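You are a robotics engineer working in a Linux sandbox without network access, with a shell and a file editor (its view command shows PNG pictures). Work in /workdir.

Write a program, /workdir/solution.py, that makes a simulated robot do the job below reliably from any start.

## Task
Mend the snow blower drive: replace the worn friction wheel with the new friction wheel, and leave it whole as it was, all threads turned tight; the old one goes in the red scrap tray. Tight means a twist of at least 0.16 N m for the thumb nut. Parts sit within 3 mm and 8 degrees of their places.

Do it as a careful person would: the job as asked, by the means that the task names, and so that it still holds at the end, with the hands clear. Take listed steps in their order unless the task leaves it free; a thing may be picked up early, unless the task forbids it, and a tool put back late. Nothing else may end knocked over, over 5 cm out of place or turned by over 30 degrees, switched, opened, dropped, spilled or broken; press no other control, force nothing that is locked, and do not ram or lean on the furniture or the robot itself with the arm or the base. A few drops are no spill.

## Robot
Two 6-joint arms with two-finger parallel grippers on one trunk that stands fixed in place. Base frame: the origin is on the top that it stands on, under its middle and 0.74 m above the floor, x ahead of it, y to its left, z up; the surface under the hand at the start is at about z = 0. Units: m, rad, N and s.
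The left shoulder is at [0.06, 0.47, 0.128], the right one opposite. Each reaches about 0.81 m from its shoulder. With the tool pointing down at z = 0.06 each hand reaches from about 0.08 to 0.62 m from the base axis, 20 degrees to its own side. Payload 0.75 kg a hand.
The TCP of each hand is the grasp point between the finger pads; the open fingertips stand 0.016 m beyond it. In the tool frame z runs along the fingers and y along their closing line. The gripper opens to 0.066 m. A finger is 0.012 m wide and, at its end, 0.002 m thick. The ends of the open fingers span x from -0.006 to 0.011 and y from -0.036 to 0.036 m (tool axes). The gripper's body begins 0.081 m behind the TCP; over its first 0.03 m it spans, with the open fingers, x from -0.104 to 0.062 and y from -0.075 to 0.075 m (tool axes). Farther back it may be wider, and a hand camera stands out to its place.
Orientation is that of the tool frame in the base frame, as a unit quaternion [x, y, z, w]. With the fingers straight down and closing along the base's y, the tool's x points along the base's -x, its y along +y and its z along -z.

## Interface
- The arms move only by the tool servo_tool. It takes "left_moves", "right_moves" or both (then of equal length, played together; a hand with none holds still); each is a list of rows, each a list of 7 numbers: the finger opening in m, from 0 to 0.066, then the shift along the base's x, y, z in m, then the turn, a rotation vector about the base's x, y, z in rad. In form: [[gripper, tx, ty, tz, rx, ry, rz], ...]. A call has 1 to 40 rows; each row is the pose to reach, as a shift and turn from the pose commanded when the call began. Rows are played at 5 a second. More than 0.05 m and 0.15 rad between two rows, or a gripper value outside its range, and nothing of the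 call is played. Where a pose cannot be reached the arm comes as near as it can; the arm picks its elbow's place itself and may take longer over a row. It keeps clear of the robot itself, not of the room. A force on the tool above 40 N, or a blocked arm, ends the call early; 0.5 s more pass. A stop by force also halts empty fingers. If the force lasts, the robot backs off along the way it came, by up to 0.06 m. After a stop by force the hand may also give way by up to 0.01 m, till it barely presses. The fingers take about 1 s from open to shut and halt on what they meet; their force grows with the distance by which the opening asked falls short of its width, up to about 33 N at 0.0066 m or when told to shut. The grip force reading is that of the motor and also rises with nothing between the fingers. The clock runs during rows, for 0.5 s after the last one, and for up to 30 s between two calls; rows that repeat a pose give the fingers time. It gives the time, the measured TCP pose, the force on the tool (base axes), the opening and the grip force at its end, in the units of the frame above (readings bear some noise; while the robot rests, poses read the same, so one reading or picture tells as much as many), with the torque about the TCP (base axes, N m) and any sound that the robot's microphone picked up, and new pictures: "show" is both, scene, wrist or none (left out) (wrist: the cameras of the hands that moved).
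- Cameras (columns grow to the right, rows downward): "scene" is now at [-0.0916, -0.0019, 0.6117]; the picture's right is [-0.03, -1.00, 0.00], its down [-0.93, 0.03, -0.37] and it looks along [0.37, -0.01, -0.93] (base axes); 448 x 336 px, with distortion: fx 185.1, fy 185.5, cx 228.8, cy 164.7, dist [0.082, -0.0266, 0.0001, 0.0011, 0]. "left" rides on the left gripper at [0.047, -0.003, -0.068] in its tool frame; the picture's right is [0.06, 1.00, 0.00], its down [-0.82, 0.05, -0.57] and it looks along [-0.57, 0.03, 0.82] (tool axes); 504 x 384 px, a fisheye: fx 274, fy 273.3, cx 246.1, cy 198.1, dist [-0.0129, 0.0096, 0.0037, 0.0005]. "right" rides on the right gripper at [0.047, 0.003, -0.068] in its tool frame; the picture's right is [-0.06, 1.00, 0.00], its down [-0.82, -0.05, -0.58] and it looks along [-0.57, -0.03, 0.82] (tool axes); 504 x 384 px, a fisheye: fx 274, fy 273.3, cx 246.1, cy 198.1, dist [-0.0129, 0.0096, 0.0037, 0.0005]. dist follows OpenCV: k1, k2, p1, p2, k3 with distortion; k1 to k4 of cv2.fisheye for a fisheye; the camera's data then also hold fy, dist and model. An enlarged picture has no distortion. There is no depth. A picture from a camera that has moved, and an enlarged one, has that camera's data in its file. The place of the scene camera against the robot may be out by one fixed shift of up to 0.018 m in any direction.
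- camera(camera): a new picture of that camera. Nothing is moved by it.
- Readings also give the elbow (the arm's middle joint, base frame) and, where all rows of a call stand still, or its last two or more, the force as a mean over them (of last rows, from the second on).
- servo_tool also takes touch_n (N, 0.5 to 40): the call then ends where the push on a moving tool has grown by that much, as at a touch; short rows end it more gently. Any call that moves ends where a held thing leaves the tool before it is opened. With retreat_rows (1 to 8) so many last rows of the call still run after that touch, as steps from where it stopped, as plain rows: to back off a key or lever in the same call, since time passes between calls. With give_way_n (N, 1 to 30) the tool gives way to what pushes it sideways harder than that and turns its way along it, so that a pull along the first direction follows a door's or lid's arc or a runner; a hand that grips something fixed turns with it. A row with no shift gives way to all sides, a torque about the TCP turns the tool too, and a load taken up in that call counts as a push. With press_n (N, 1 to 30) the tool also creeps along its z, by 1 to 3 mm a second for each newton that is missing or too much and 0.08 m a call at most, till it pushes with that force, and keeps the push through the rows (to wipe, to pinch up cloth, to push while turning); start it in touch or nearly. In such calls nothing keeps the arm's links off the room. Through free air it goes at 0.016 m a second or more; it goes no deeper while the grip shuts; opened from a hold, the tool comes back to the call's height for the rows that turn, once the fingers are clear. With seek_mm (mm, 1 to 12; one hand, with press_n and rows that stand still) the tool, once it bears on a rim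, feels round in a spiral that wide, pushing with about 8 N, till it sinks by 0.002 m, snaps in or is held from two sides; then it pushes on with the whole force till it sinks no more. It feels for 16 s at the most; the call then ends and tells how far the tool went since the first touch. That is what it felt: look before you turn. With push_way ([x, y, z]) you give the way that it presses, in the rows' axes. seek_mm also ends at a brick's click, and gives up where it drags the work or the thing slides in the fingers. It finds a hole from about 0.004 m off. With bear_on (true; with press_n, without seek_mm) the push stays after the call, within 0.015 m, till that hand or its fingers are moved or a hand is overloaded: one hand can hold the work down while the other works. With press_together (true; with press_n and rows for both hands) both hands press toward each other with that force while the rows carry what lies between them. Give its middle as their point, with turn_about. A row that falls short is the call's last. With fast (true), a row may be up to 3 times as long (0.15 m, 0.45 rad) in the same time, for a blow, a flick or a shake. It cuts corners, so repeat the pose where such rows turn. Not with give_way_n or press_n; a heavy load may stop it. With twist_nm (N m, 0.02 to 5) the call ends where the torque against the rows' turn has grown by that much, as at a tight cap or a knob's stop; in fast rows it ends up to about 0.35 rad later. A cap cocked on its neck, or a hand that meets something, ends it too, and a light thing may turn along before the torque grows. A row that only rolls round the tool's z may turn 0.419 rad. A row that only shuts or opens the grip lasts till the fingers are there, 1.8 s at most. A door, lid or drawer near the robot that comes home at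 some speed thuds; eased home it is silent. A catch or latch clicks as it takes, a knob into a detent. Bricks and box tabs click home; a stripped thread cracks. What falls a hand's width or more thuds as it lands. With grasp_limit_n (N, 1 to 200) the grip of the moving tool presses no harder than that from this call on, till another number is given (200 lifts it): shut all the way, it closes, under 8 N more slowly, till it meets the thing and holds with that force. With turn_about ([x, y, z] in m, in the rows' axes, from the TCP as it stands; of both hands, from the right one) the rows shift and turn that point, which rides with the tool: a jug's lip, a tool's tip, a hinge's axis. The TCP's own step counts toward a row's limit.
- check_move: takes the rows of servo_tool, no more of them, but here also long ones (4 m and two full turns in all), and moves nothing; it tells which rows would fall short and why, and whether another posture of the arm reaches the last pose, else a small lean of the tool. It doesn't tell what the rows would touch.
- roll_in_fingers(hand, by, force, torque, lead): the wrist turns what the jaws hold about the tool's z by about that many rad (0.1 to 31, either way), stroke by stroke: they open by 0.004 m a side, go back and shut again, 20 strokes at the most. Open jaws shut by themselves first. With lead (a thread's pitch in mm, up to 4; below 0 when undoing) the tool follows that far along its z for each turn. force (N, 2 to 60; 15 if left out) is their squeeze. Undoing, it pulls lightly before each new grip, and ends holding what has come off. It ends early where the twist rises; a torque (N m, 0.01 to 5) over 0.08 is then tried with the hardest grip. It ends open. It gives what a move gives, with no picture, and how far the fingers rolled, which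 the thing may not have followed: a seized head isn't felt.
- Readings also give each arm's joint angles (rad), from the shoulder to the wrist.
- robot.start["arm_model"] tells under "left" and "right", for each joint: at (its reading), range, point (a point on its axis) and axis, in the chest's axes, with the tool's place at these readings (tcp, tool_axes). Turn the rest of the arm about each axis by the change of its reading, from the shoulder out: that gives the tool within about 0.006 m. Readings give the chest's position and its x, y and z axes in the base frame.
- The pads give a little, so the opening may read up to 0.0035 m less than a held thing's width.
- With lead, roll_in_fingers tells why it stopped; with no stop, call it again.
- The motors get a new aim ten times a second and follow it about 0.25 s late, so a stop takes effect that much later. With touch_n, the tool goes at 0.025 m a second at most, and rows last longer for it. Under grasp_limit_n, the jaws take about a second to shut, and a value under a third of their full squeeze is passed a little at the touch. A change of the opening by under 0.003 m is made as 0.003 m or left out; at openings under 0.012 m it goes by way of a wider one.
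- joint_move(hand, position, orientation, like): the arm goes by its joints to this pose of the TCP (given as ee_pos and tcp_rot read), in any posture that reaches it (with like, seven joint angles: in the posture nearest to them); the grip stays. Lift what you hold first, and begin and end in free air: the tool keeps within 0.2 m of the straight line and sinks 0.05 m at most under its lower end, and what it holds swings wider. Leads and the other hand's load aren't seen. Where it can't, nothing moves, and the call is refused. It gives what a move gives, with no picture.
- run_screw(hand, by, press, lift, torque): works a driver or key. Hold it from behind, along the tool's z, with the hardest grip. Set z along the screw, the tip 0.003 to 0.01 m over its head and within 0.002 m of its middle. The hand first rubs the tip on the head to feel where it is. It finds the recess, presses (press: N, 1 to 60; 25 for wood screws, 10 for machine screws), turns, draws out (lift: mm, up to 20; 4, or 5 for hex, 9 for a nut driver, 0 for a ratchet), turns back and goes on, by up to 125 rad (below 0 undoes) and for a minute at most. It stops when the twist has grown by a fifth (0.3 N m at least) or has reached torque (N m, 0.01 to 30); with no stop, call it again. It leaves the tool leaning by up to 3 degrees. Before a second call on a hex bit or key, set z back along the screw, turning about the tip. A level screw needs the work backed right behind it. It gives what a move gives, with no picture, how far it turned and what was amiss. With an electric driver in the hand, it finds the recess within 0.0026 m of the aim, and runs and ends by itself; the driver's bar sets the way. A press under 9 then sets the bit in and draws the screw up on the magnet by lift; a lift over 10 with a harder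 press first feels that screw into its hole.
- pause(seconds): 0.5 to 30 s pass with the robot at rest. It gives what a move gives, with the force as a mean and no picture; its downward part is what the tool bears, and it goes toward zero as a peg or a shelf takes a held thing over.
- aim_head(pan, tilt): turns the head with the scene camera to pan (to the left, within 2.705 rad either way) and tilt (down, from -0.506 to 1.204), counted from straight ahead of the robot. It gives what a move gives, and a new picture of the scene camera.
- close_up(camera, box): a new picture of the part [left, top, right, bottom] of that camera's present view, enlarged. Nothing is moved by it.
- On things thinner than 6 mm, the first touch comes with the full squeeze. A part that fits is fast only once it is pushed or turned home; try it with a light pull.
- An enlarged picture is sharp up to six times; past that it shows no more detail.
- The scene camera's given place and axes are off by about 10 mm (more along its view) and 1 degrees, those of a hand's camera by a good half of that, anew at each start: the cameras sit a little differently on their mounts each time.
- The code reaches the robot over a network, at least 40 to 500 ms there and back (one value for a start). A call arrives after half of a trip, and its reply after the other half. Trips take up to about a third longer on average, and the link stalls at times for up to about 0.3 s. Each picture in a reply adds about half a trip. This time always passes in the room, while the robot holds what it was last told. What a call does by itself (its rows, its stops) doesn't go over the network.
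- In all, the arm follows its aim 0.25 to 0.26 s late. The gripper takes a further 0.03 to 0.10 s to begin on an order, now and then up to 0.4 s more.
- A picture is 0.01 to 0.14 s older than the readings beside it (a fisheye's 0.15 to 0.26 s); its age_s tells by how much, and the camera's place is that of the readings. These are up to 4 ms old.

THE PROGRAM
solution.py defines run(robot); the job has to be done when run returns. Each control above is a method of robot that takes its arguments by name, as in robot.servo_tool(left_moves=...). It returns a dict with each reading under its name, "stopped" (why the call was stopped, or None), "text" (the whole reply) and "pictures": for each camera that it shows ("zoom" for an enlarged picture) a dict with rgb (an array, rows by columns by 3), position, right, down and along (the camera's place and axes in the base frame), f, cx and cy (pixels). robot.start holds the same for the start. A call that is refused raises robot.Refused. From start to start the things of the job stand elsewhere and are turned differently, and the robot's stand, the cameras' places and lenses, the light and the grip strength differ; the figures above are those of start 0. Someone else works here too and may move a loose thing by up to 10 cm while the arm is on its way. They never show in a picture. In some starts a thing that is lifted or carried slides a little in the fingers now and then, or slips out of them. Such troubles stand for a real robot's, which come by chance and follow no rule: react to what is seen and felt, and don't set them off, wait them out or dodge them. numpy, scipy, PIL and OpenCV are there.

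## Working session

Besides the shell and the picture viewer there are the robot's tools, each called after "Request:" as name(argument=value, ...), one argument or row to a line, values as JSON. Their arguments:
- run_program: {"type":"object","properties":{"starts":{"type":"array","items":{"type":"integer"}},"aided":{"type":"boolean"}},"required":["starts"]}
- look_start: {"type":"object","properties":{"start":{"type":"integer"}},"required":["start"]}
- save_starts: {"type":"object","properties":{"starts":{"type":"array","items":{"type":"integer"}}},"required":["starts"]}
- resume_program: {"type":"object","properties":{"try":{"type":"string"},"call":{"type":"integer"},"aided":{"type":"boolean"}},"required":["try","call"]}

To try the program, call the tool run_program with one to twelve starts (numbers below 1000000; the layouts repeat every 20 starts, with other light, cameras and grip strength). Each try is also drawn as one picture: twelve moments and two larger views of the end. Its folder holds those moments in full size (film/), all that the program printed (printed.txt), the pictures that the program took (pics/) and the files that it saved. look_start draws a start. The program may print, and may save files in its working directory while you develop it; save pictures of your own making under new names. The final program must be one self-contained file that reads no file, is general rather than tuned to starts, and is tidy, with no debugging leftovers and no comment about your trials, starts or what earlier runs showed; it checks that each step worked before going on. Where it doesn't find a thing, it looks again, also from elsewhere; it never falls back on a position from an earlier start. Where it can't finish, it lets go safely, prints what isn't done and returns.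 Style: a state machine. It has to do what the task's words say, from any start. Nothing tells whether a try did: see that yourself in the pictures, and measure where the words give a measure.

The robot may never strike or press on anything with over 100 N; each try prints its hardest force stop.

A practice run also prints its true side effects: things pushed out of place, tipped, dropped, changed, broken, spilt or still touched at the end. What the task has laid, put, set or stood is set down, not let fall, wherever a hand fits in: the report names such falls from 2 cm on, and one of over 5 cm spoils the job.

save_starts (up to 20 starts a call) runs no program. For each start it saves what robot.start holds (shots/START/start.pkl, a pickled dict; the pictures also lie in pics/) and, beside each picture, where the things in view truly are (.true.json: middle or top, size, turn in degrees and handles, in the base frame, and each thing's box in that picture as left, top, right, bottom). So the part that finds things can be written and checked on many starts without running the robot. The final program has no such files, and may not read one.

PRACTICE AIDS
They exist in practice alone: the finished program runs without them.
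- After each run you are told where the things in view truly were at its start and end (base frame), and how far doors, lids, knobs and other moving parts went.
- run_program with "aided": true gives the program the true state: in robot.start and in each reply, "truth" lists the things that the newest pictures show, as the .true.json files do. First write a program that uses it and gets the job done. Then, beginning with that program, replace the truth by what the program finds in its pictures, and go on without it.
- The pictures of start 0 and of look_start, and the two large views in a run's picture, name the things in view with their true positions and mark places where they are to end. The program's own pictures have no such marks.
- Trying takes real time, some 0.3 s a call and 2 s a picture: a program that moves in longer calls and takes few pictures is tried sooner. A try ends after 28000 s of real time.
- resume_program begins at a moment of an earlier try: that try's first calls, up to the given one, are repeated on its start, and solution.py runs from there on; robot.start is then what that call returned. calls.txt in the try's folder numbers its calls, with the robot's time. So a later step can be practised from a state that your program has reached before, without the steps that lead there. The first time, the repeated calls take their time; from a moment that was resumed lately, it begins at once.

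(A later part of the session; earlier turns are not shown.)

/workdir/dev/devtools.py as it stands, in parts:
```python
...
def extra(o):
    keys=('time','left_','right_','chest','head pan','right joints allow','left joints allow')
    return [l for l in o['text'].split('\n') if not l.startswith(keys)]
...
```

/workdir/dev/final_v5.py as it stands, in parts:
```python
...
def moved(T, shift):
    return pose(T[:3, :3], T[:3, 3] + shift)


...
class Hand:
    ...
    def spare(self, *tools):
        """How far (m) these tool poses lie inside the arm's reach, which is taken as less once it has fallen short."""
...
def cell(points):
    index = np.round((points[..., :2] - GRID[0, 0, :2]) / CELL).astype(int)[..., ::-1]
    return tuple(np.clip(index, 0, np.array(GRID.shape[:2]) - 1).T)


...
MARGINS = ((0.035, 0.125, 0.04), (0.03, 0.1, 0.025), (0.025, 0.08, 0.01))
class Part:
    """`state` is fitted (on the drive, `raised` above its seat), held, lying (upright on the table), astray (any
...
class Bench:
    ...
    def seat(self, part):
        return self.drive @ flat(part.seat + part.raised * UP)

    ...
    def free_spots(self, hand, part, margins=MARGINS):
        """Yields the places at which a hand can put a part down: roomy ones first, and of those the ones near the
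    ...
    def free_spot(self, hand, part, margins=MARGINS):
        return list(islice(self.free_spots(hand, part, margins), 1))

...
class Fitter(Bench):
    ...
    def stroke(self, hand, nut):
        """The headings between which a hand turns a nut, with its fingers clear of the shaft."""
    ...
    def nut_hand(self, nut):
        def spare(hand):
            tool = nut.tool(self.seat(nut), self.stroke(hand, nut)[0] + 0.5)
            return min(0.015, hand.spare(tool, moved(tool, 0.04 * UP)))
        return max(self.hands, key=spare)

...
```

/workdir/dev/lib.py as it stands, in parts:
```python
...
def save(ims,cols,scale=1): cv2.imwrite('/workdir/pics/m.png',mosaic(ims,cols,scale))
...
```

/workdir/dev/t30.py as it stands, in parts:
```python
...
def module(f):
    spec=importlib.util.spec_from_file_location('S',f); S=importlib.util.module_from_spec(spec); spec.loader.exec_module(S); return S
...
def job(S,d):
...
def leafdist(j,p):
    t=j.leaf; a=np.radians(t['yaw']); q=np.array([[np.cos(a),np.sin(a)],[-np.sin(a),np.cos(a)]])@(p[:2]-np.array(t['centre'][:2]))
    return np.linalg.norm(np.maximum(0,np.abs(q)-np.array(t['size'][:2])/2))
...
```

View /workdir/runs/062_start237/film.png

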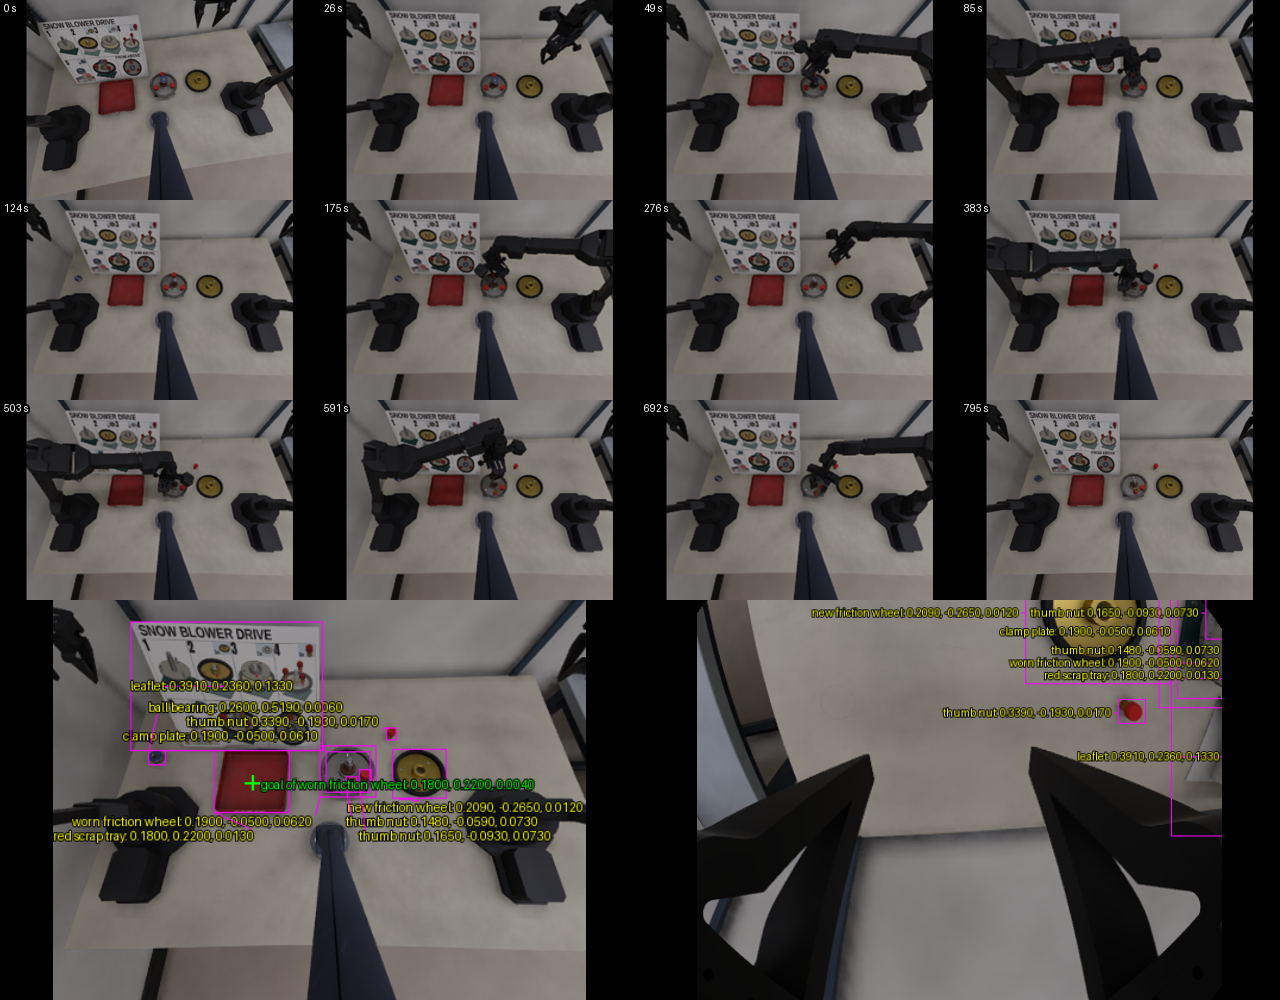

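```bash
cd /workdir/dev && cat t30.py && cat p3_hand.py
```

```text
import sys, glob, pickle, importlib.util, numpy as np, cv2, re
from PIL import Image
def module(f):
    spec=importlib.util.spec_from_file_location('S',f); S=importlib.util.module_from_spec(spec); spec.loader.exec_module(S); return S
class Fake:
    class Refused(Exception): pass
    def __init__(s,start): s.start=start
def job(S,d):
    log=pickle.load(open(d+'/log.pkl','rb'))
    n=sorted(int(re.findall(r'state_(\d+)',f)[0]) for f in glob.glob(d+'/state_*.pkl'))[1]
    st=pickle.load(open(f'{d}/state_{n}.pkl','rb')); j=S.Job(Fake({**log[0][2],**st['last']}))
    for k in ('drive','tray','room'): setattr(j,k,st['job'][k])
    j.new.pose=st['parts'][-1]['pose']
    for h,x in zip(j.hands,st['hands']): h.error=x['error']
    j.leaf=next(t for r in log for t in (r[2].get('truth') or []) if t['name']=='leaflet')
    return j
def leafdist(j,p):
    t=j.leaf; a=np.radians(t['yaw']); q=np.array([[np.cos(a),np.sin(a)],[-np.sin(a),np.cos(a)]])@(p[:2]-np.array(t['centre'][:2]))
    return np.linalg.norm(np.maximum(0,np.abs(q)-np.array(t['size'][:2])/2))
def parks(S,j):
    out=[]
    for part in (j.bearing,*j.nuts,j.plate):
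        if part in j.nuts: hand=j.nut_hand(part)
        else:
            ample=any(j.free_spot(h,part,S.MARGINS[:1]) for h in j.hands)
            hand=j.plan(part,j.seat(part),lambda h:j.free_spot(h,part,S.MARGINS[:1] if ample else S.MARGINS))[0]
        T=j.free_spot(hand,part)[0]; part.state,part.pose='lying',T; p=T[:3,3]
        out.append((hand.side[0],p,leafdist(j,p),j.room[1][S.cell(p)],j.room[0][S.cell(p)]-part.radius,np.linalg.norm(p-j.drive[:3,3]),hand.spare(part.tool(T,0))))
    return out
if __name__=='__main__':
    S=module(sys.argv[1]); tiles=[]; A=[]
    for d in sorted(glob.glob('/workdir/runs/05[89]_start1[45]*')):
        j=job(S,d); r=parks(S,j); A+=[x[2:] for x in r]
        print(d[-3:],' | '.join('%s L%3.0f t%3.0f l%3.0f a%3.0f s%3.0f'%(x[0],*np.array(x[2:])*1e3) for x in r))
        im=np.zeros(j.room[0].shape+(3,),np.uint8); im[j.room[0]>0.013]=200; im[j.room[1]<0.001]=(90,60,60)
        im=cv2.resize(im,None,fx=1.25,fy=1.25,interpolation=0)
        for part in j.parts:
            p=(part.pose if part.state=='lying' else j.drive)[:2,3]; cv2.circle(im,tuple(((p-S.GRID[0,0,:2])/0.004).astype(int).tolist()),int(part.radius/0.004),(0,0,255) if part is j.bearing else (255,0,0) if part in j.nuts else (0,130,0),1)
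        tiles.append(im.transpose(1,0,2)[::-1,::-1])
    print(np.percentile(A,[0,10,50,90,100],axis=0).round(3))
    Image.fromarray(np.vstack([np.hstack(tiles[i:i+4]) for i in range(0,20,4)])).save('/workdir/pics/m.png')


# ---------------------------------------------------------------- an arm with its gripper and camera

OPEN = 0.066
PAD, TIP = np.array([0.0015, 0.0, 0.009]), np.array([0.004, 0.0, 0.0152])
WRIST, ARM, STRETCH, FOLD = 0.2, 0.606, 0.595, 0.19
SWING_IN, SWING_OUT, ROLL, LEAST_BEND = 1.315, 1.1, 2.88, 0.3
HEADINGS = np.arange(-180, 180, 10) * DEG
JOINTS = [0, 1, 3, 4, 5, 6]
FRICTION_BAND = np.array([0.0045, 0.009, 0.007, 0.0025, 0.002, 0.003])
CAMERA_MOUNT = {'left': pose(turn([-0.4895, -0.4618, 1.4596]), [0.0470, -0.0028, -0.0690]),
                'right': pose(turn([-0.4688, -0.4982, 1.5750]), [0.0471, 0.0028, -0.0686])}


class Trouble(Exception):
    """A step did not work."""


def pointing_down(heading, lean=0.0):
    """Tool axes with the camera looking toward `heading`; `lean` swings the fingers that way, too."""
    ch, sh, cl, sl = np.cos(heading), np.sin(heading), np.cos(lean), np.sin(lean)
    return np.array([[-ch * cl, -sh, ch * sl], [-sh * cl, ch, sh * sl], [-sl, 0, -cl]])


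def heading_of(tool):
    return np.arctan2(-tool[0, 1], tool[1, 1])


def lean_to_right(grasp):
    """The lean of the tool that stands a thing upright which has this pose in the fingers."""
    return np.arctan2(-grasp[0, 2], -grasp[2, 2])


def pads_at(point, axes):
    """The tool pose that has the middle of its finger pads at a point."""
    return pose(axes, point - axes @ PAD)


def apart(A, B):
    return norm(difference(A, B) * (1, 1, 1, 0.1, 0.1, 0.1))


class Link:
    """The robot, with its newest readings."""

    def __init__(self, robot):
        self.robot, self.last, self.heard = robot, dict(robot.start), ''

    def call(self, name, **arguments):
        try:
            reply = getattr(self.robot, name)(**arguments)
        except self.robot.Refused as refusal:
            raise Trouble(f'{name} was refused: {refusal}')
        self.last.update(reply)
        self.heard += str(reply.get('heard') or '')
        return reply


class Hand:
    """Poses given to and by a hand are true ones: the motors' readings plus the error that its camera has seen."""

    def __init__(self, link, side):
        self.link, self.side = link, side
        model, chest = link.last['arm_model'][side], np.array(link.last['chest position'])
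        self.zero = np.array(model['at'])[JOINTS]
        self.hinges = np.array(model['point'])[JOINTS] + chest
        self.axes = unit(np.array(model['axis'])[JOINTS])
        self.tool_at_zero = pose(Rotation.from_matrix(np.array(model['tool_axes']).T).as_matrix(),
                                 model['tcp'] + chest)
        self.shoulder = self.hinges[1]
        self.mount = CAMERA_MOUNT[side]
        self.error, self.known_errors = np.zeros(6), []
        self.friction, self.sag, self.axis = np.zeros(6), np.zeros(3), UP
        self.opening, self.caution = OPEN, 0.0
        self.held = None

    # readings

    def read(self, name):
        return np.array(self.link.last[f'{self.side}_{name}'])

    @property
    def joints(self):
        return self.read('joint angles')[JOINTS]

    @property
    def reading(self):
        return pose(Rotation.from_quat(self.read('tcp_rot')).as_matrix(), self.read('ee_pos'))

    @property
    def tool(self):
        return displaced(self.reading, self.error)

    @property
    def height(self):
        return self.tool[2, 3]

    @property
    def underside(self):
        return (self.tool @ self.held.grasp)[2, 3]

    @property
    def twist(self):
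        """The torque with which what is held resists a clockwise turn."""
        return -self.read('torque') @ self.reading[:3, 2]

    @property
    def width(self):
        return float(self.read('width'))

    # reach

    def azimuth(self, tool):
        wrist = carry(tool, (0, 0, -WRIST)) - self.shoulder
        return np.arctan2(wrist[1], wrist[0])

    def roll(self, tool):
        return wrap(heading_of(tool) - self.azimuth(tool))

    def spare(self, *tools):
        """How far (m) these tool poses lie inside the arm's reach, which is taken as less once it has fallen short."""
        margins = []
        for tool in tools:
            wrist = carry(tool, (0, 0, -WRIST)) - self.error[:3] - self.shoulder
            wrist += np.cross(self.error[3:], WRIST * tool[:3, 2])
            inward, radius = np.arctan2(wrist[1], wrist[0]) * -np.sign(self.shoulder[1]), norm(wrist[:2])
            slope = np.arctan2(wrist[2], radius) - np.arccos(min(1, norm(wrist) / ARM))
            bend = np.arccos(np.r_[np.cos(slope) * unit(wrist[:2]), np.sin(slope)] @ tool[:3, 2])
            margins += [STRETCH - norm(wrist), radius - FOLD, norm(tool[:2, 3] - self.shoulder[:2]) - 0.85 * FOLD,
                        (SWING_IN - inward) * radius, (SWING_OUT + inward) * radius,
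                        ROLL - abs(self.roll(tool) - self.error[5]), (bend - LEAST_BEND) * WRIST]
        return min(margins) - self.caution

    def eased(self, tool, about=None):
        """The tool pose, tilted as little as it takes about a point (the pads) to bring it into reach."""
        about = carry(tool, PAD) if about is None else about
        for angle in np.arange(0, 45) * DEG:
            tilts = [turn([angle * np.cos(a), angle * np.sin(a), 0]) for a in np.arange(0, 360, 15) * DEG]
            best = max((pose(tilt, about - tilt @ about) @ tool for tilt in tilts), key=self.spare)
            if self.spare(best) >= 0:
                return best
        raise Trouble(f'the {self.side} hand cannot reach {tool[:3, 3].round(2)}')

    def jacobian(self):
        T, axes, hinges = np.eye(4), [], []
        for axis, hinge, angle in zip(self.axes, self.hinges, self.joints - self.zero):
            axes.append(T[:3, :3] @ axis)
            hinges.append(carry(T, hinge))
            rot = turn(axis * angle)
            T = T @ pose(rot, hinge - rot @ hinge)
        return np.vstack([np.cross(axes, (T @ self.tool_at_zero)[:3, 3] - hinges).T, np.transpose(axes)])

    # moving

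    def servo(self, rows, **options):
        before = self.joints
        reply = self.link.call('servo_tool', **{f'{self.side}_moves': np.asarray(rows, float).tolist()}, **options)
        change = self.joints - before
        self.friction = np.where(np.abs(change) > 0.003, np.sign(change), self.friction)
        if self.held and (self.width < self.held.width - 0.005 or 'left the tool' in (reply['stopped'] or '')):
            part, self.held, self.opening = self.held, None, self.held.opening
            part.lose(self.tool @ part.grasp)
            raise Trouble(f'the {part.name} slipped out of the fingers')
        return reply

    def path(self, target, step):
        """Shifts and turns that lead straight to a tool pose, with the wrist rolling the way it can."""
        start = self.reading
        goal = pose(turn(-self.error[3:]) @ target[:3, :3], target[:3, 3] - self.error[:3])
        swings = [rotvec(T[:3, :3] @ pointing_down(heading_of(T)).T) for T in (start, goal)]
        twist = self.roll(goal) - self.roll(start) + self.azimuth(goal) - self.azimuth(start)
        shift = goal[:3, 3] - start[:3, 3]
        count = int(max(1, np.ceil(norm(shift) / step), np.ceil((abs(twist) + norm(swings[1] - swings[0])) / 0.135)))
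        return [np.r_[shift * s, rotvec(turn(swings[0] * (1 - s) + swings[1] * s)
                                        @ pointing_down(heading_of(start) + twist * s) @ start[:3, :3].T)]
                for s in np.arange(1, count + 1) / count]

    def move(self, target, step=0.025, exact=False, **options):
        """Goes straight toward a tool pose. `exact` first takes up the joints' friction, for fine moves."""
        path, leg = self.path(target, step), max(int(0.1 / step), 4 if self.held else 8)
        for _ in range(len(path) // leg):
            if len(path) > leg + 2:
                reply = self.servo([[self.opening, *way] for way in path[:leg]], **options)
                if reply['stopped']:
                    return reply
                path = self.path(target, step)
        before, friction = self.joints, self.friction
        if exact:
            J = self.jacobian()
            wanted = np.linalg.solve(J.T @ J + 1e-6 * np.eye(6), J.T @ path[-1])
            extra = FRICTION_BAND * (np.sign(wanted) - friction) * np.clip(np.abs(wanted) / 0.0015 - 0.4, 0, 1)
            path = [way + J @ extra * min(1, (k + 1) / 4) for k, way in enumerate(path + path[-1:] * 3)]
            path = path[:max(4, len(path) - 3)]
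        reply = self.servo([[self.opening, *way] for way in (path + path[-1:])[:40]], **options)
        if exact:
            self.friction = np.clip(friction + (wanted + extra - (self.joints - before)) / FRICTION_BAND, -1, 1)
        return reply

    def go(self, target, near=0.003, step=0.025):
        """Moves to a tool pose and corrects until it is there, level errors counting most."""
        for _ in range(5):
            reply = self.move(target, step, exact=True)
            if reply['stopped']:
                raise Trouble(f'the {self.side} hand was stopped on its way: {reply["stopped"]}')
            miss = norm(difference(target, self.tool) * (1, 1, 0.5, 0.05, 0.05, 0.05))
            if miss < near:
                break
        note('go', self, target)
        if miss > near + 0.006:
            self.caution += 0.004 * ('out of reach' in reply['text'])
            raise Trouble(f'the {self.side} hand does not get to {target[:3, 3].round(2)}')

    def rise(self, height, step=0.01):
        """Lifts the tool straight up to at least this height, as far as the arm reaches."""
        if self.height < height:
            target = self.eased(moved(self.tool, UP * (height + 0.004 - self.height)))
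            for _ in range(4):
                if self.height < height:
                    self.move(target, step, exact=True)

    def miss(self, target):
        """The level shift that brings the pads, or the underside of what they hold, over its place at a tool pose."""
        point = self.held.grasp[:3, 3] if self.held else PAD
        return (carry(target, point) - carry(self.tool, point)) * (1, 1, 0)

    def sink(self, target, depth, **options):
        """One step down, steering toward a tool pose. The wrist sticks and jumps in small moves, so it is left
        to run on the way it goes, and the shoulder alone steers sideways."""
        start, miss, friction = self.reading[:3, 3], self.miss(target), self.friction[0]
        sideways = np.cross(UP, start - self.hinges[0])
        swing = miss @ sideways / (sideways @ sideways)
        slack = FRICTION_BAND[0] * (np.sign(swing) - friction) * (abs(swing) > 0.0006)
        steer, count = np.r_[miss + slack * sideways, (swing + slack) * UP], int(np.clip(depth / 0.004 + 1, 3, 39))
        rows = [[self.opening, *steer * min(1, k / 2) - np.r_[UP, 0, 0, 0] * depth * min(1, k / count)]
                for k in range(1, count + 2)]
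        reply = self.servo(rows, **options)
        swung = (self.reading[:3, 3] - start) @ sideways / (sideways @ sideways)
        self.friction[0] = np.clip(friction + (swing + slack - swung) / FRICTION_BAND[0], -1, 1)
        return reply

    def approach(self, target):
        """Comes straight down to a tool pose in steps that grow shorter, without ever backing up."""
        for _ in range(12):
            left = self.height - target[2, 3]
            if left < 0.0015:
                break
            if self.sink(target, max(0.0025, 0.45 * left))['stopped']:
                raise Trouble(f'the {self.side} hand was stopped on its way down')
            note('approach', self, target)

    def lower(self, target, force=4.0):
        """Goes down toward a tool pose until the tool bears on something; gives whether it does."""
        for attempt in range(8):
            before = self.height
            if before < target[2, 3] + 0.002:
                return False
            self.sink(self.tool if attempt else target, max(0.005, before - target[2, 3]), touch_n=force)
            note('lower', self, target)
            if attempt and before - self.height < 0.0012:
                break
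        return True

    def wobble(self):
        """Bears down lightly and feels round in a small spiral, so that what is held slides off a chamfer."""
        down = [self.opening, 0, 0, -0.004, 0, 0, 0]
        spiral = [0.003 * min(1, k / 8) * np.exp(1j * k * np.pi / 4) for k in range(1, 17)]
        self.servo([down] * 2 + [[self.opening, at.real, at.imag, *down[3:]] for at in spiral] + [down] * 2)
        note('wobble', self.underside)

    def ease_off(self):
        """Takes back the aim until the tool barely presses."""
        for _ in range(4):
            push = self.read('wrist_force')[2]
            if push > 6:
                self.shift(UP * min(0.012, push / 2500))

    def shift(self, way, **options):
        return self.servo([[self.opening, *way, 0, 0, 0]] * 2, **options)

    def grip(self, opening, rest=2):
        self.opening = min(opening, OPEN)
        self.servo([[self.opening, 0, 0, 0, 0, 0, 0]] * rest)

    def spin(self, angle, first=(), step=0.4, same_axis=False, **options):
        """Plays the rows `first`, then rolls the wrist (anticlockwise from above)."""
        rows = [np.array(row, float) for row in first] or [np.r_[self.opening, np.zeros(6)]]
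        start, self.opening = rows[-1], rows[-1][0]
        if not same_axis:
            self.axis = turn(start[4:]) @ unit(self.sag - self.reading[:3, 2])
        for share in np.linspace(0, 1, int(abs(angle) / step) + 2)[1:]:
            rows.append(np.r_[start[:4], rotvec(turn(self.axis * angle * share) @ turn(start[4:]))])
        return self.servo(rows + rows[-1:], **options)

    def spin_true(self, angle):
        """Rolls the wrist in free air and learns from its wobble how far the tool hangs off its aim."""
        before = -self.reading[:3, 2]
        self.spin(angle)
        wobble = -self.reading[:3, 2] - before
        self.sag += np.linalg.lstsq(turn(before * angle) - np.eye(3), wobble, rcond=1e-3)[0]
        self.sag *= min(1, 0.05 / (norm(self.sag) + 1e-9))
        note('sag', self, wobble)

    def pull(self, force=8.0):
        """Tries what the fingers hold with a light pull; gives whether it came away."""
        start = self.height
        for _ in range(3):
            reply = self.servo([[self.opening, 0, 0, 0.004 * k, 0, 0, 0] for k in range(1, 6)], touch_n=force)
            note('pull', self, start)
            if self.height > start + 0.008 or reply['stopped'] and self.height < start + 0.0035:
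                break
        return self.height > start + 0.006

    def hold(self, part, place):
        """Takes in that the fingers have shut on a part, which centres it and squares it to their pads."""
        grasp = inverse(self.tool) @ place
        centre, axis = carry(grasp, part.grip * UP), grasp[:3, 2]
        part.grasp = pose(onto(axis, axis * (1, 0, 1)), centre * (1, 0, 1)) @ pose(None, -centre) @ grasp
        self.held, part.state, part.missed = part, 'held', []

    def putting(self, place, heading, period=None):
        """The tool pose that sets what is held upright at a place, turned by whole periods toward a heading."""
        yaw = wrap(heading - heading_of(place @ inverse(self.held.grasp)))
        yaw -= wrap(yaw, period) if period else 0
        return place @ flat((0, 0, 0), yaw) @ inverse(self.held.grasp)

    # seeing

    def look(self):
        view = View(self.link.call('camera', camera=self.side)['pictures'][self.side])
        view.reading = view.place @ inverse(CAMERA_MOUNT[self.side])
        view.reading[:3, 3] = self.reading[:3, 3]
        view.tool = displaced(view.reading, self.error)
        view.place = view.tool @ self.mount
        view.fingers = list(finger_planes(self.width, self.mount))
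        return view

    def load(self, view):
        """The shape and pose of what the hand held, if anything, when it took a picture."""
        return [(self.held.shape, view.tool @ self.held.grasp)] if self.held else []

    def calibrate(self):
        """Finds how the camera sits on the hand from the outline of the fingers; gives whether it did."""
        views, shapes = [], []
        for opening in (0.03, OPEN):
            self.grip(opening, rest=4)
            view = self.look()
            view.place, view.fingers = self.mount, None
            views.append(view)
            shapes.append(finger_shape(self.width, self.mount))
        fit = max((Fit(views, shapes, np.eye(4), [0.004, 0.004, 0.007, 0.008, 0.008, 0.008], self.mount, slack)
                   for slack in (0.011, 0.016, 0.023, 0.032)), key=Fit.share)
        if fit.share() > 0.68:
            self.mount = inverse(fit.pose) @ self.mount
        return fit.share() > 0.68

    def correct(self, view, seen, true):
        """Takes in that a thing which truly has one pose was seen at another."""
        tool = true @ inverse(seen) @ view.tool
        self.error = difference(tool, view.reading)
        view.tool, view.place = tool, tool @ self.mount

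    def remember(self):
        self.known_errors.insert(0, (self.tool, self.error))

    def recall(self, target):
        """Takes up the error that was measured nearest to a tool pose, turned with the shoulder."""
        if self.known_errors:
            tool, error = min(self.known_errors, key=lambda known: apart(target, known[0]))
            self.error = (error.reshape(2, 3) @ turn(UP * (self.azimuth(tool) - self.azimuth(target)))).ravel()

    def knows(self, target):
        return any(apart(target, tool) < 0.03 for tool, _ in self.known_errors)
```

```bash
cd /workdir/dev && cat build.sh final.sh n.sh && ./build.sh None && head -c 2500 ../runs/062_start237/calls.txt
```

```text
#!/bin/bash
# build.sh [resume tuple] [extra files]
cd /workdir/dev; R=${1:-None}; shift
(cat p1_vision.py p2_parts.py p3_hand.py p4_bench.py p5_job.py p6_rescue.py p7_job.py dev_tail.py "$@"; echo "RESUME = $R"; echo "VERBOSE = ${VERBOSE:-0}") > ../solution.py; python3 -m py_compile ../solution.py
#!/bin/bash
cd /workdir/dev
cat p0_head.py p1_vision.py p2_parts.py p3_hand.py p4_bench.py p5_job.py p6_rescue.py p7_job.py | grep -vE "^\s*note\(" > ../solution.py
python3 -m py_compile ../solution.py; awk 'length>120{print FILENAME": "FNR" too long"}' ../solution.py; grep -n "note(" ../solution.py; wc -l ../solution.py
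python3 - <<'P'
import ast,collections
s=open('/workdir/solution.py').read(); t=ast.parse(s)
use=collections.Counter(); defs=set()
for n in ast.walk(t):
    if isinstance(n,ast.Name): (use.update([n.id]) if isinstance(n.ctx,ast.Load) else defs.add(n.id))
    elif isinstance(n,ast.Attribute): (use.update([n.attr]) if isinstance(n.ctx,ast.Load) else defs.add(n.attr))
    elif isinstance(n,(ast.FunctionDef,ast.ClassDef)): defs.add(n.name)
    elif isinstance(n,ast.arg): defs.add(n.arg)
    elif isinstance(n,ast.alias): defs.add(n.asname or n.name)
print('unused:',sorted(d for d in defs if not use[d] and not d.startswith('_')))
for f in ast.walk(t):
    if isinstance(f,ast.FunctionDef):
        st={n.id for n in ast.walk(f) if isinstance(n,ast.Name) and isinstance(n.ctx,ast.Store)}|{a.arg for a in ast.walk(f) if isinstance(a,ast.arg)}
        ld={n.id for n in ast.walk(f) if isinstance(n,ast.Name) and isinstance(n.ctx,ast.Load)}
        if st-ld-{'_','self'}: print(f.name,st-ld-{'_'})
P
#!/bin/bash
d=$(ls -d /workdir/runs/* | tail -1); [ -n "$1" ] && d=$(ls -d /workdir/runs/$1); echo $d
grep -E "${2:-DROP|any|found|reach|aside|trouble [a-z]|clasp|confirm}" $d/notes.txt | sed -E 's/F\[.*T\[[^]]*\]//; s/thumb nut/nut/; s/ (foot|post|nut|bearing):/ /g' | cut -c1-${3:-200}
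1 2.8 s servo_tool
2 4.7 s servo_tool
3 4.8 s camera
4 6.8 s servo_tool
5 6.9 s camera
6 8.8 s servo_tool
7 10.6 s servo_tool
8 10.7 s camera
9 12.5 s servo_tool
10 12.6 s camera
11 13.9 s aim_head
12 14.0 s camera
13 20.6 s servo_tool
14 23.2 s servo_tool
15 23.3 s camera
16 25.8 s servo_tool
17 28.4 s servo_tool
18 30.5 s servo_tool
19 32.7 s servo_tool
20 34.5 s servo_tool
21 34.6 s camera
22 37.0 s servo_tool
23 39.2 s servo_tool
24 41.2 s servo_tool
25 41.3 s camera
26 42.1 s camera
27 42.4 s camera
28 45.2 s servo_tool
29 47.4 s servo_tool
30 48.9 s servo_tool
31 49.0 s camera
32 50.7 s servo_tool
33 50.7 s camera
34 52.2 s servo_tool
35 53.6 s servo_tool
36 55.0 s servo_tool
37 56.3 s servo_tool
38 57.7 s servo_tool
39 59.1 s servo_tool
40 60.9 s servo_tool
41 62.6 s servo_tool
42 64.2 s servo_tool
43 65.8 s servo_tool
44 65.9 s camera
45 67.1 s servo_tool
46 69.8 s servo_tool
47 72.5 s servo_tool
48 74.7 s servo_tool
49 76.9 s servo_tool
50 78.9 s servo_tool
51 79.0 s camera
52 80.6 s servo_tool
53 80.7 s camera
54 82.3 s servo_tool
55 83.7 s servo_tool
56 85.1 s servo_tool
57 86.9 s servo_tool
58 88.2 s servo_tool
59 89.6 s servo_tool
60 91.4 s servo_tool
61 93.0 s servo_tool
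62 96.4 s servo_tool
63 97.8 s servo_tool
64 99.1 s servo_tool
65 100.5 s servo_tool
66 101.9 s servo_tool
67 103.5 s servo_tool
68 105.0 s servo_tool
69 106.6 s servo_tool
70 110.0 s servo_tool
71 111.0 s servo_tool
72 112.0 s servo_tool
73 113.2 s servo_tool
74 115.1 s servo_tool
75 116.1 s servo_tool
76 118.7 s servo_tool
77 120.7 s servo_tool
78 120.8 s camera
79 122.0 s servo_tool
80 124.0 s servo_tool
81 126.1 s servo_tool
82 128.3 s servo_tool
83 130.6 s servo_tool
84 132.8 s servo_tool
85 134.7 s servo_tool
86 136.3 s servo_tool
87 136.4 s camera
88 138.0 s servo_tool
89 138.1 s camera
90 139.6 s servo_tool
91 140.9 s servo_tool
92 142.3 s servo_tool
93 143.7 s servo_tool
94 145.1 s servo_tool
95 146.4 s servo_tool
96 148.8 s servo_tool
97 151.2 s servo_tool
98 153.6 s servo_tool
99 155.9 s servo_tool
100 158.5 s servo_tool
101 160.9 s servo_tool
102 163.3 s servo_tool
103 165.7 s servo_tool
104 168.0 s servo_tool
105 170.4 s servo_tool
106 172.8 s servo_tool
107 175.2 s servo_tool
108 177.5 s servo_tool
109 179.9 s servo_tool
110 182.3 s servo_tool
111 184.7 s servo_tool
112 187.0 s servo_tool
113 189.4 s servo_tool
114 191.8 s servo_tool
115 194.2 s servo_tool
116 196.5 s servo_tool
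117 198.9 s servo_tool
118 201.3 s servo_tool
119 203.7 s servo_tool
120 206.2 s ser
```

Request:
run_program(
  starts=[237],
  aided=true,
)

```text
start 237: the program ran to its end; ended at 1638 s after 962 calls; force stops 0; side effects: none; picture: runs/063_start237/film.png
truly, at the start (base frame, m): new friction wheel middle [0.209, -0.265, 0.012], turned 104.0 degrees; clamp plate middle [0.19, -0.05, 0.061], turned -90.0 degrees; thumb nut middle [0.24, -0.05, 0.073], turned -90.0 degrees; thumb nut middle [0.165, -0.007, 0.073], turned -90.0 degrees; thumb nut middle [0.165, -0.093, 0.073], turned -90.0 degrees; ball bearing middle [0.19, -0.05, 0.111], turned -90.0 degrees; worn friction wheel middle [0.19, -0.05, 0.062], turned -90.0 degrees; scrap top [0.18, 0.22, 0.004], turned -90.0 degrees; leaflet middle [0.391, 0.236, 0.133], turned -91.0 degrees; red scrap tray middle [0.18, 0.22, 0.013], turned -90.0 degrees
truly, at the end (base frame, m): new friction wheel middle [0.19, -0.05, 0.062], turned 30.0 degrees; clamp plate middle [0.19, -0.05, 0.061], turned -91.0 degrees; thumb nut middle [0.24, -0.05, 0.073], turned 114.0 degrees; thumb nut middle [0.165, -0.007, 0.073], turned -82.0 degrees; thumb nut middle [0.165, -0.093, 0.073], turned -135.0 degrees; ball bearing middle [0.19, -0.05, 0.111], turned -90.0 degrees; worn friction wheel middle [0.176, 0.22, 0.016], turned -120.0 degrees; scrap top [0.18, 0.22, 0.004], turned -90.0 degrees; leaflet middle [0.391, 0.236, 0.133], turned -91.0 degrees; red scrap tray middle [0.18, 0.22, 0.013], turned -90.0 degrees
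While trying to screw the thumb nuts on tight: the thumb nut slipped out of the fingers.
    505 servo<move<rise<travel<bring_over<place_nut
While trying to put the bearing on: the bearing slipped out of the fingers.
    889 servo<move<rise<travel<bring_over<slip_on
The new friction wheel is on, the drive is whole and tight, and the worn wheel is in the scrap tray.
```

```bash
cd /workdir/dev && cat > t32.py <<'E'
import sys, glob, numpy as np, cv2
from PIL import Image
from t30 import module, job
S=module(sys.argv[1]); tiles=[]
dirs=sorted(glob.glob('/workdir/runs/05[89]_start1[45]*'))+['/workdir/runs/063_start237']
for d in dirs:
    j=job(S,d); out=[]
    im=np.zeros(j.room[0].shape+(3,),np.uint8); im[j.room[0]>0.013]=200; im[j.room[1]<0.001]=(90,60,60)
    for h in j.hands:
        n=[]
        for k,m in list(enumerate(S.MARGINS))[::-1]:
            sp=list(j.free_spots(h,j.nuts[0],[m])); n.append(len(sp))
            for T in sp: im[S.cell(T[:3,3])]=((150+k*30,100+k*40,0) if h.side=='right' else (0,100+k*40,150+k*30))
        # how many small parts fit
        cnt=0; extra=[]
        while cnt<6:
            T=j.free_spot(h,j.bearing if cnt==0 else j.nuts[0])
            if not T: break
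            p=S.Part('x',S.NUT,20 if cnt==0 else 14,25,26,(0,0,0)); p.state,p.pose='lying',T[0]; j.parts.append(p); extra.append(p); cnt+=1
        for p in extra: j.parts.remove(p)
        out.append('%s %s fit %d plate %d'%(h.side[0],n[::-1],cnt,len(list(j.free_spots(h,j.plate,S.MARGINS[-1:])))))
    print(d[-3:],' | '.join(out),[j.nut_hand(n).side[0] for n in j.nuts],flush=True)
    im=cv2.resize(im,None,fx=1.25,fy=1.25,interpolation=0)
    tiles.append(im.transpose(1,0,2)[::-1,::-1])
tiles+= [np.zeros_like(tiles[0])]*3
Image.fromarray(np.vstack([np.hstack(tiles[i:i+4]) for i in range(0,24,4)])).save('/workdir/pics/m.png')
E
time python3 t32.py final_v5.py; ./n.sh 063_start237 "plan|aside" 200 | head -20
```

```text
140 r [3327, 4306, 5177] fit 6 plate 4660 | l [491, 1423, 2332] fit 6 plate 1144 ['r', 'r', 'r']
141 r [2884, 3726, 4505] fit 6 plate 3787 | l [460, 970, 1566] fit 6 plate 812 ['l', 'l', 'r']
142 r [2310, 3306, 4236] fit 6 plate 3309 | l [513, 1047, 1641] fit 6 plate 890 ['r', 'r', 'r']
143 r [4760, 5659, 6524] fit 6 plate 5371 | l [504, 1118, 1865] fit 6 plate 592 ['r', 'r', 'r']
144 r [2681, 3570, 4388] fit 6 plate 3578 | l [277, 746, 1241] fit 6 plate 669 ['r', 'l', 'r']
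145 r [3184, 4023, 4821] fit 6 plate 4285 | l [328, 706, 1100] fit 6 plate 469 ['l', 'l', 'r']
146 r [2873, 3720, 4503] fit 6 plate 3897 | l [24, 176, 448] fit 4 plate 148 ['r', 'r', 'r']
147 r [2633, 3451, 4256] fit 6 plate 3396 | l [254, 653, 1145] fit 6 plate 476 ['l', 'l', 'r']
148 r [2115, 3210, 4273] fit 6 plate 3282 | l [0, 0, 22] fit 1 plate 0 ['r', 'r', 'r']
149 r [2627, 3377, 4138] fit 6 plate 3100 | l [112, 500, 958] fit 6 plate 411 ['l', 'l', 'r']
150 r [3102, 3980, 4757] fit 6 plate 4234 | l [0, 9, 236] fit 4 plate 129 ['r', 'l', 'r']
151 r [2736, 3541, 4329] fit 6 plate 3096 | l [3, 207, 539] fit 6 plate 201 ['r', 'r', 'r']
152 r [3437, 4226, 5010] fit 6 plate 4520 | l [1204, 1957, 2709] fit 6 plate 1330 ['r', 'r', 'r']
153 r [2771, 3595, 4451] fit 6 plate 3629 | l [16, 305, 701] fit 6 plate 238 ['l', 'l', 'r']
154 r [2651, 3616, 4556] fit 6 plate 3666 | l [604, 1128, 1702] fit 6 plate 970 ['r', 'r', 'r']
155 r [3414, 4221, 4987] fit 6 plate 4168 | l [47, 324, 700] fit 6 plate 227 ['l', 'l', 'r']
156 r [2788, 3770, 4649] fit 6 plate 4070 | l [0, 0, 2] fit 0 plate 0 ['r', 'r', 'r']
157 r [2474, 3346, 4163] fit 6 plate 3430 | l [0, 0, 1] fit 1 plate 0 ['r', 'l', 'r']
158 r [3355, 4271, 5120] fit 6 plate 4554 | l [0, 19, 291] fit 3 plate 61 ['r', 'r', 'r']
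159 r [2954, 4063, 5000] fit 6 plate 4511 | l [25, 385, 774] fit 6 plate 327 ['r', 'r', 'r']
237 r [2094, 2987, 3799] fit 6 plate 3038 | l [0, 0, 17] fit 1 plate 0 ['r', 'l', 'r']
/workdir/runs/063_start237
27 plan bearing right lean 0 cost 3.2 hd 50->40 end [0.345,-0.195,0.0]
309 plan clamp plate right lean 0 cost 4.4 hd -20->10 end [0.38,-0.395,0.0]
342 plan worn wheel left lean 0 cost 3.4 hd -70->-110 end [0.201,0.209,0.004]
347 plan worn wheel left lean 0 cost 2.9 hd -70->-100 end [0.186,0.22,0.004]
387 plan new wheel right lean 0 cost 4.3 hd 100->-21 end [0.201,-0.048,0.05]
393 plan new wheel right lean 0 cost 4.0 hd 50->-26 end [0.201,-0.048,0.05]
441 plan clamp plate right lean 0 cost 4.8 hd 10->-21 end [0.201,-0.048,0.053]
446 plan clamp plate right lean 0 cost 4.0 hd 10->-21 end [0.201,-0.048,0.053]
486 plan nut right lean 0 cost 2.4 hd 30->-20 end [0.251,-0.048,0.063]
527 aside nut [375.0,-350.0,14.0] hd -70 lean -32 cost 2.5
559 aside nut [275.0,-225.0,26.0] hd 80 lean 44 cost 1.2
575 plan nut right lean 0 cost 2.3 hd 50->-20 end [0.251,-0.048,0.063]
671 plan nut left lean 0 cost 18.8 hd 50->-20 end [0.176,-0.005,0.063]
770 plan nut right lean 6 cost 3.2 hd 30->30 end [0.176,-0.091,0.063]
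874 plan bearing right lean 0 cost 3.1 hd 40->50 end [0.201,-0.048,0.105]
895 plan bearing right lean 0 cost 3.0 hd 40->50 end [0.201,-0.048,0.105]
932 plan bearing left lean 0 cost 2.3 hd -70->-70 end [0.201,-0.048,0.105]
real	5m40.696s
user	5m39.764s
sys	0m0.520s
```

View /workdir/pics/m.png

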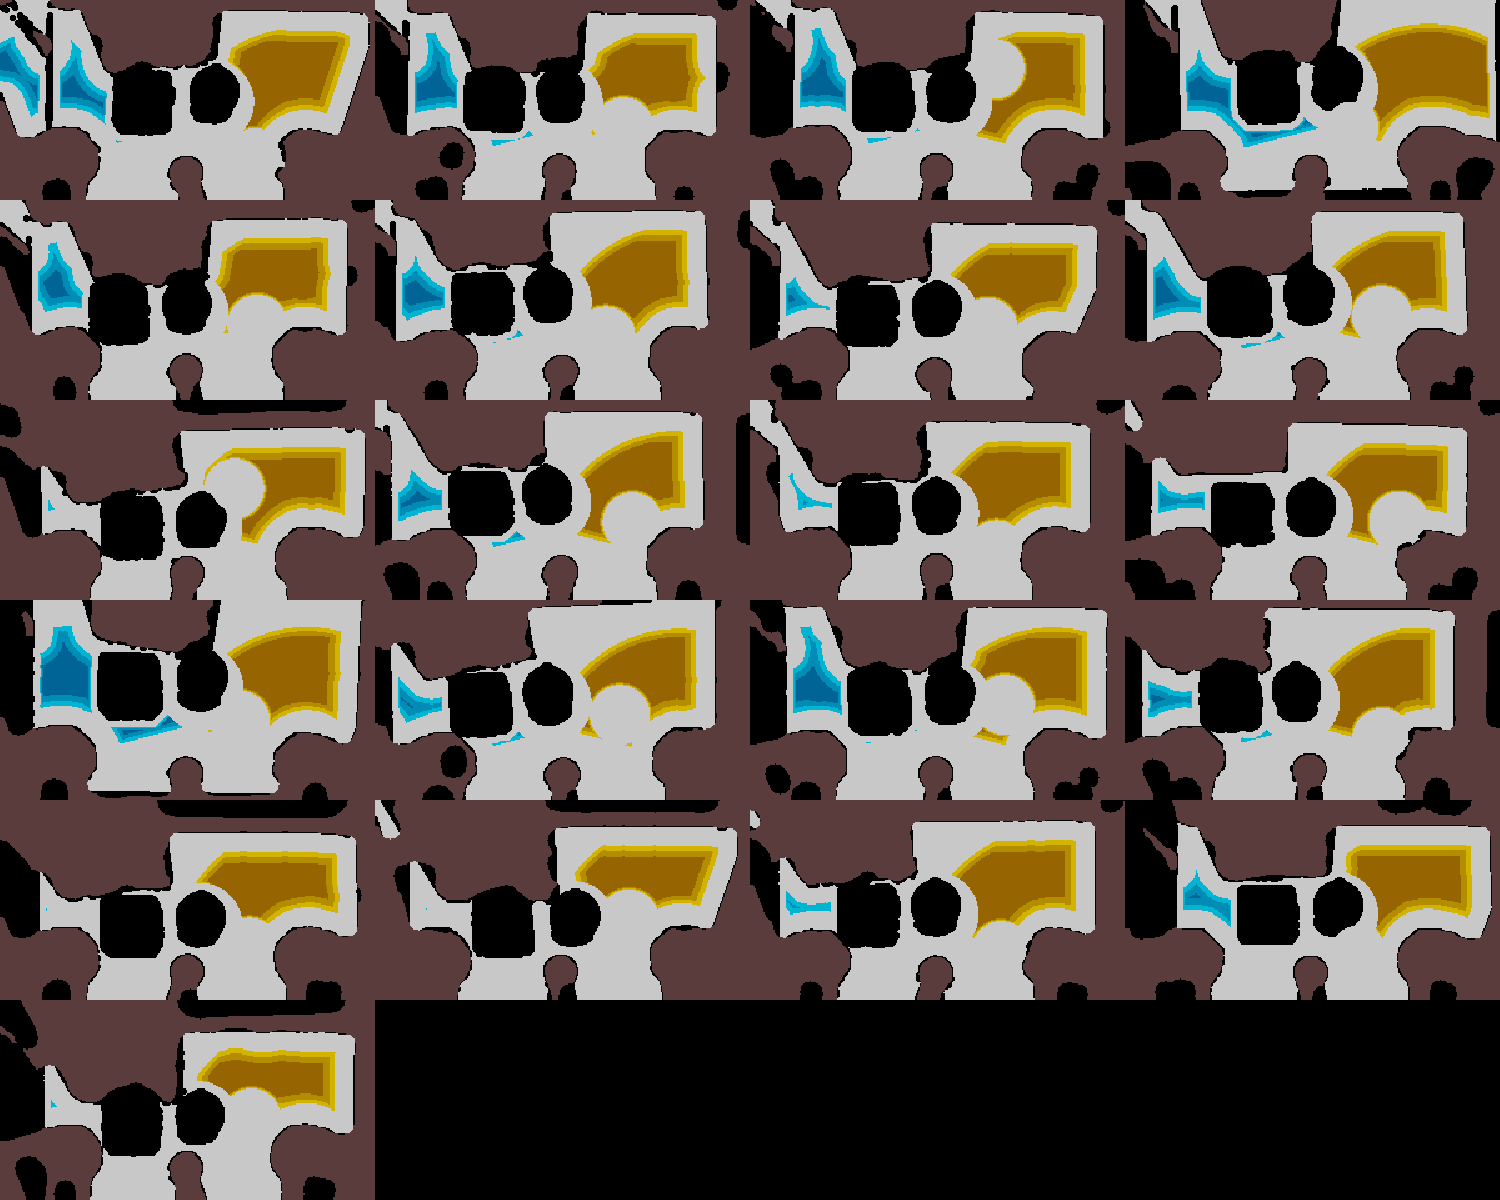

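```bash
cd /workdir/dev && cat > t33.py <<'E'
import sys, glob, numpy as np, pickle
from itertools import islice
from t30 import module, job, leafdist
S=module(sys.argv[1])
dirs=sorted(glob.glob('/workdir/runs/05[89]_start1[45]*'))+['/workdir/runs/063_start237']
for d in dirs:
    j=job(S,d); out=[]
    for nut in j.nuts:
        r=[]
        for hand in j.hands:
            tool=nut.tool(j.seat(nut), j.stroke(hand,nut)[0]+0.5); r.append(hand.spare(tool,S.moved(tool,0.04*S.UP))*1e3)
        out.append('r%4.0f l%4.0f %s'%(*r,j.nut_hand(nut).side[0]))
    h=j.hands[1]; n=[]
    for m in (*S.MARGINS,(0.015,0.06,0.003)):
        sp=list(islice(j.free_spots(h,j.nuts[0],[m]),200)); n.append((len(sp),sp[0][:2,3].round(2).tolist(),round(leafdist(j,sp[0][:3,3]),3)) if sp else 0)
    print(d[-3:],j.drive[:2,3].round(3),' | '.join(out),[x and x[0] for x in n],n[-1],flush=True)
print(j.leaf)
E
time python3 t33.py final_v5.py
```

```text
140 [ 0.288 -0.101] r  90 l -72 r | r  91 l  -8 r | r 122 l -85 r [200, 200, 200, 200] (200, [0.19, 0.04], np.float64(0.254))
141 [0.285 0.004] r  14 l  14 l | r   5 l  81 l | r  80 l   9 r [200, 200, 200, 200] (200, [0.13, 0.2], np.float64(0.292))
142 [ 0.292 -0.055] r  50 l -30 r | r  46 l  36 r | r 106 l -38 r [200, 200, 200, 200] (200, [0.14, 0.19], np.float64(0.275))
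143 [ 0.341 -0.097] r  61 l -91 r | r  69 l -24 r | r 134 l -98 r [200, 200, 200, 200] (200, [0.19, -0.01], np.float64(0.257))
144 [0.245 0.001] r  32 l  36 r | r  13 l  41 l | r  36 l  20 r [200, 200, 200, 200] (200, [0.35, 0.53], np.float64(0.17))
145 [0.289 0.049] r -33 l  52 l | r -43 l 101 l | r  33 l  48 r [200, 200, 200, 200] (200, [0.18, 0.18], np.float64(0.282))
146 [0.234 0.004] r  37 l  33 r | r  23 l  38 r | r  44 l  13 r [24, 176, 200, 200] (200, [0.29, 0.55], np.float64(0.123))
147 [0.285 0.008] r  13 l  13 l | r   6 l  80 l | r  80 l   8 r [200, 200, 200, 200] (200, [0.15, 0.11], np.float64(0.271))
148 [ 0.19  -0.054] r  66 l   9 r | r -16 l -30 r | r   6 l -51 r [0, 0, 22, 157] (157, [0.26, 0.53], np.float64(0.095))
149 [0.285 0.051] r -31 l  53 l | r -39 l 113 l | r  36 l  52 r [112, 200, 200, 200] (200, [0.16, 0.16], np.float64(0.291))
150 [ 0.243 -0.001] r  35 l  34 r | r  10 l  31 l | r  33 l  11 r [0, 9, 200, 200] (200, [0.28, 0.47], np.float64(0.096))
151 [0.236 0.002] r  36 l  37 r | r  22 l  49 r | r  42 l  26 r [3, 200, 200, 200] (200, [0.33, 0.15], np.float64(0.079))
152 [ 0.342 -0.059] r  19 l -52 r | r  22 l  18 r | r  91 l -54 r [200, 200, 200, 200] (200, [0.21, 0.05], np.float64(0.271))
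153 [0.286 0.049] r -31 l  54 l | r -39 l 107 l | r  36 l  51 r [16, 200, 200, 200] (200, [0.18, 0.18], np.float64(0.283))
154 [ 0.288 -0.049] r  52 l -29 r | r  51 l  35 r | r 108 l -40 r [200, 200, 200, 200] (200, [0.17, 0.08], np.float64(0.255))
155 [0.294 0.055] r -28 l  49 l | r -38 l 104 l | r  38 l  47 r [47, 200, 200, 200] (200, [0.18, 0.18], np.float64(0.229))
156 [ 0.195 -0.054] r  63 l  12 r | r -18 l -21 r | r   4 l -41 r [0, 0, 2, 97] (97, [0.25, 0.39], np.float64(0.073))
157 [ 0.201 -0.048] r  49 l   8 r | r -34 l  -1 l | r -10 l -21 r [0, 0, 1, 200] (200, [0.24, 0.41], np.float64(0.062))
158 [0.238 0.001] r  33 l  35 r | r  23 l  45 r | r  48 l  23 r [0, 19, 200, 200] (200, [0.27, 0.48], np.float64(0.114))
159 [ 0.239 -0.097] r 115 l -50 r | r  43 l  10 r | r  66 l -68 r [25, 200, 200, 200] (200, [0.27, 0.37], np.float64(0.131))
237 [ 0.201 -0.048] r  49 l   7 r | r -34 l  -0 l | r -10 l -20 r [0, 0, 17, 174] (174, [0.27, 0.51], np.float64(0.066))
{'name': 'leaflet', 'centre': [0.391, 0.236, 0.133], 'size': [0.42, 0.193, 0.265], 'yaw': -91.0, 'tilt': 0, 'foot_top_z': [0.0, 0.265]}
real	1m21.547s
user	1m21.454s
sys	0m0.116s
```

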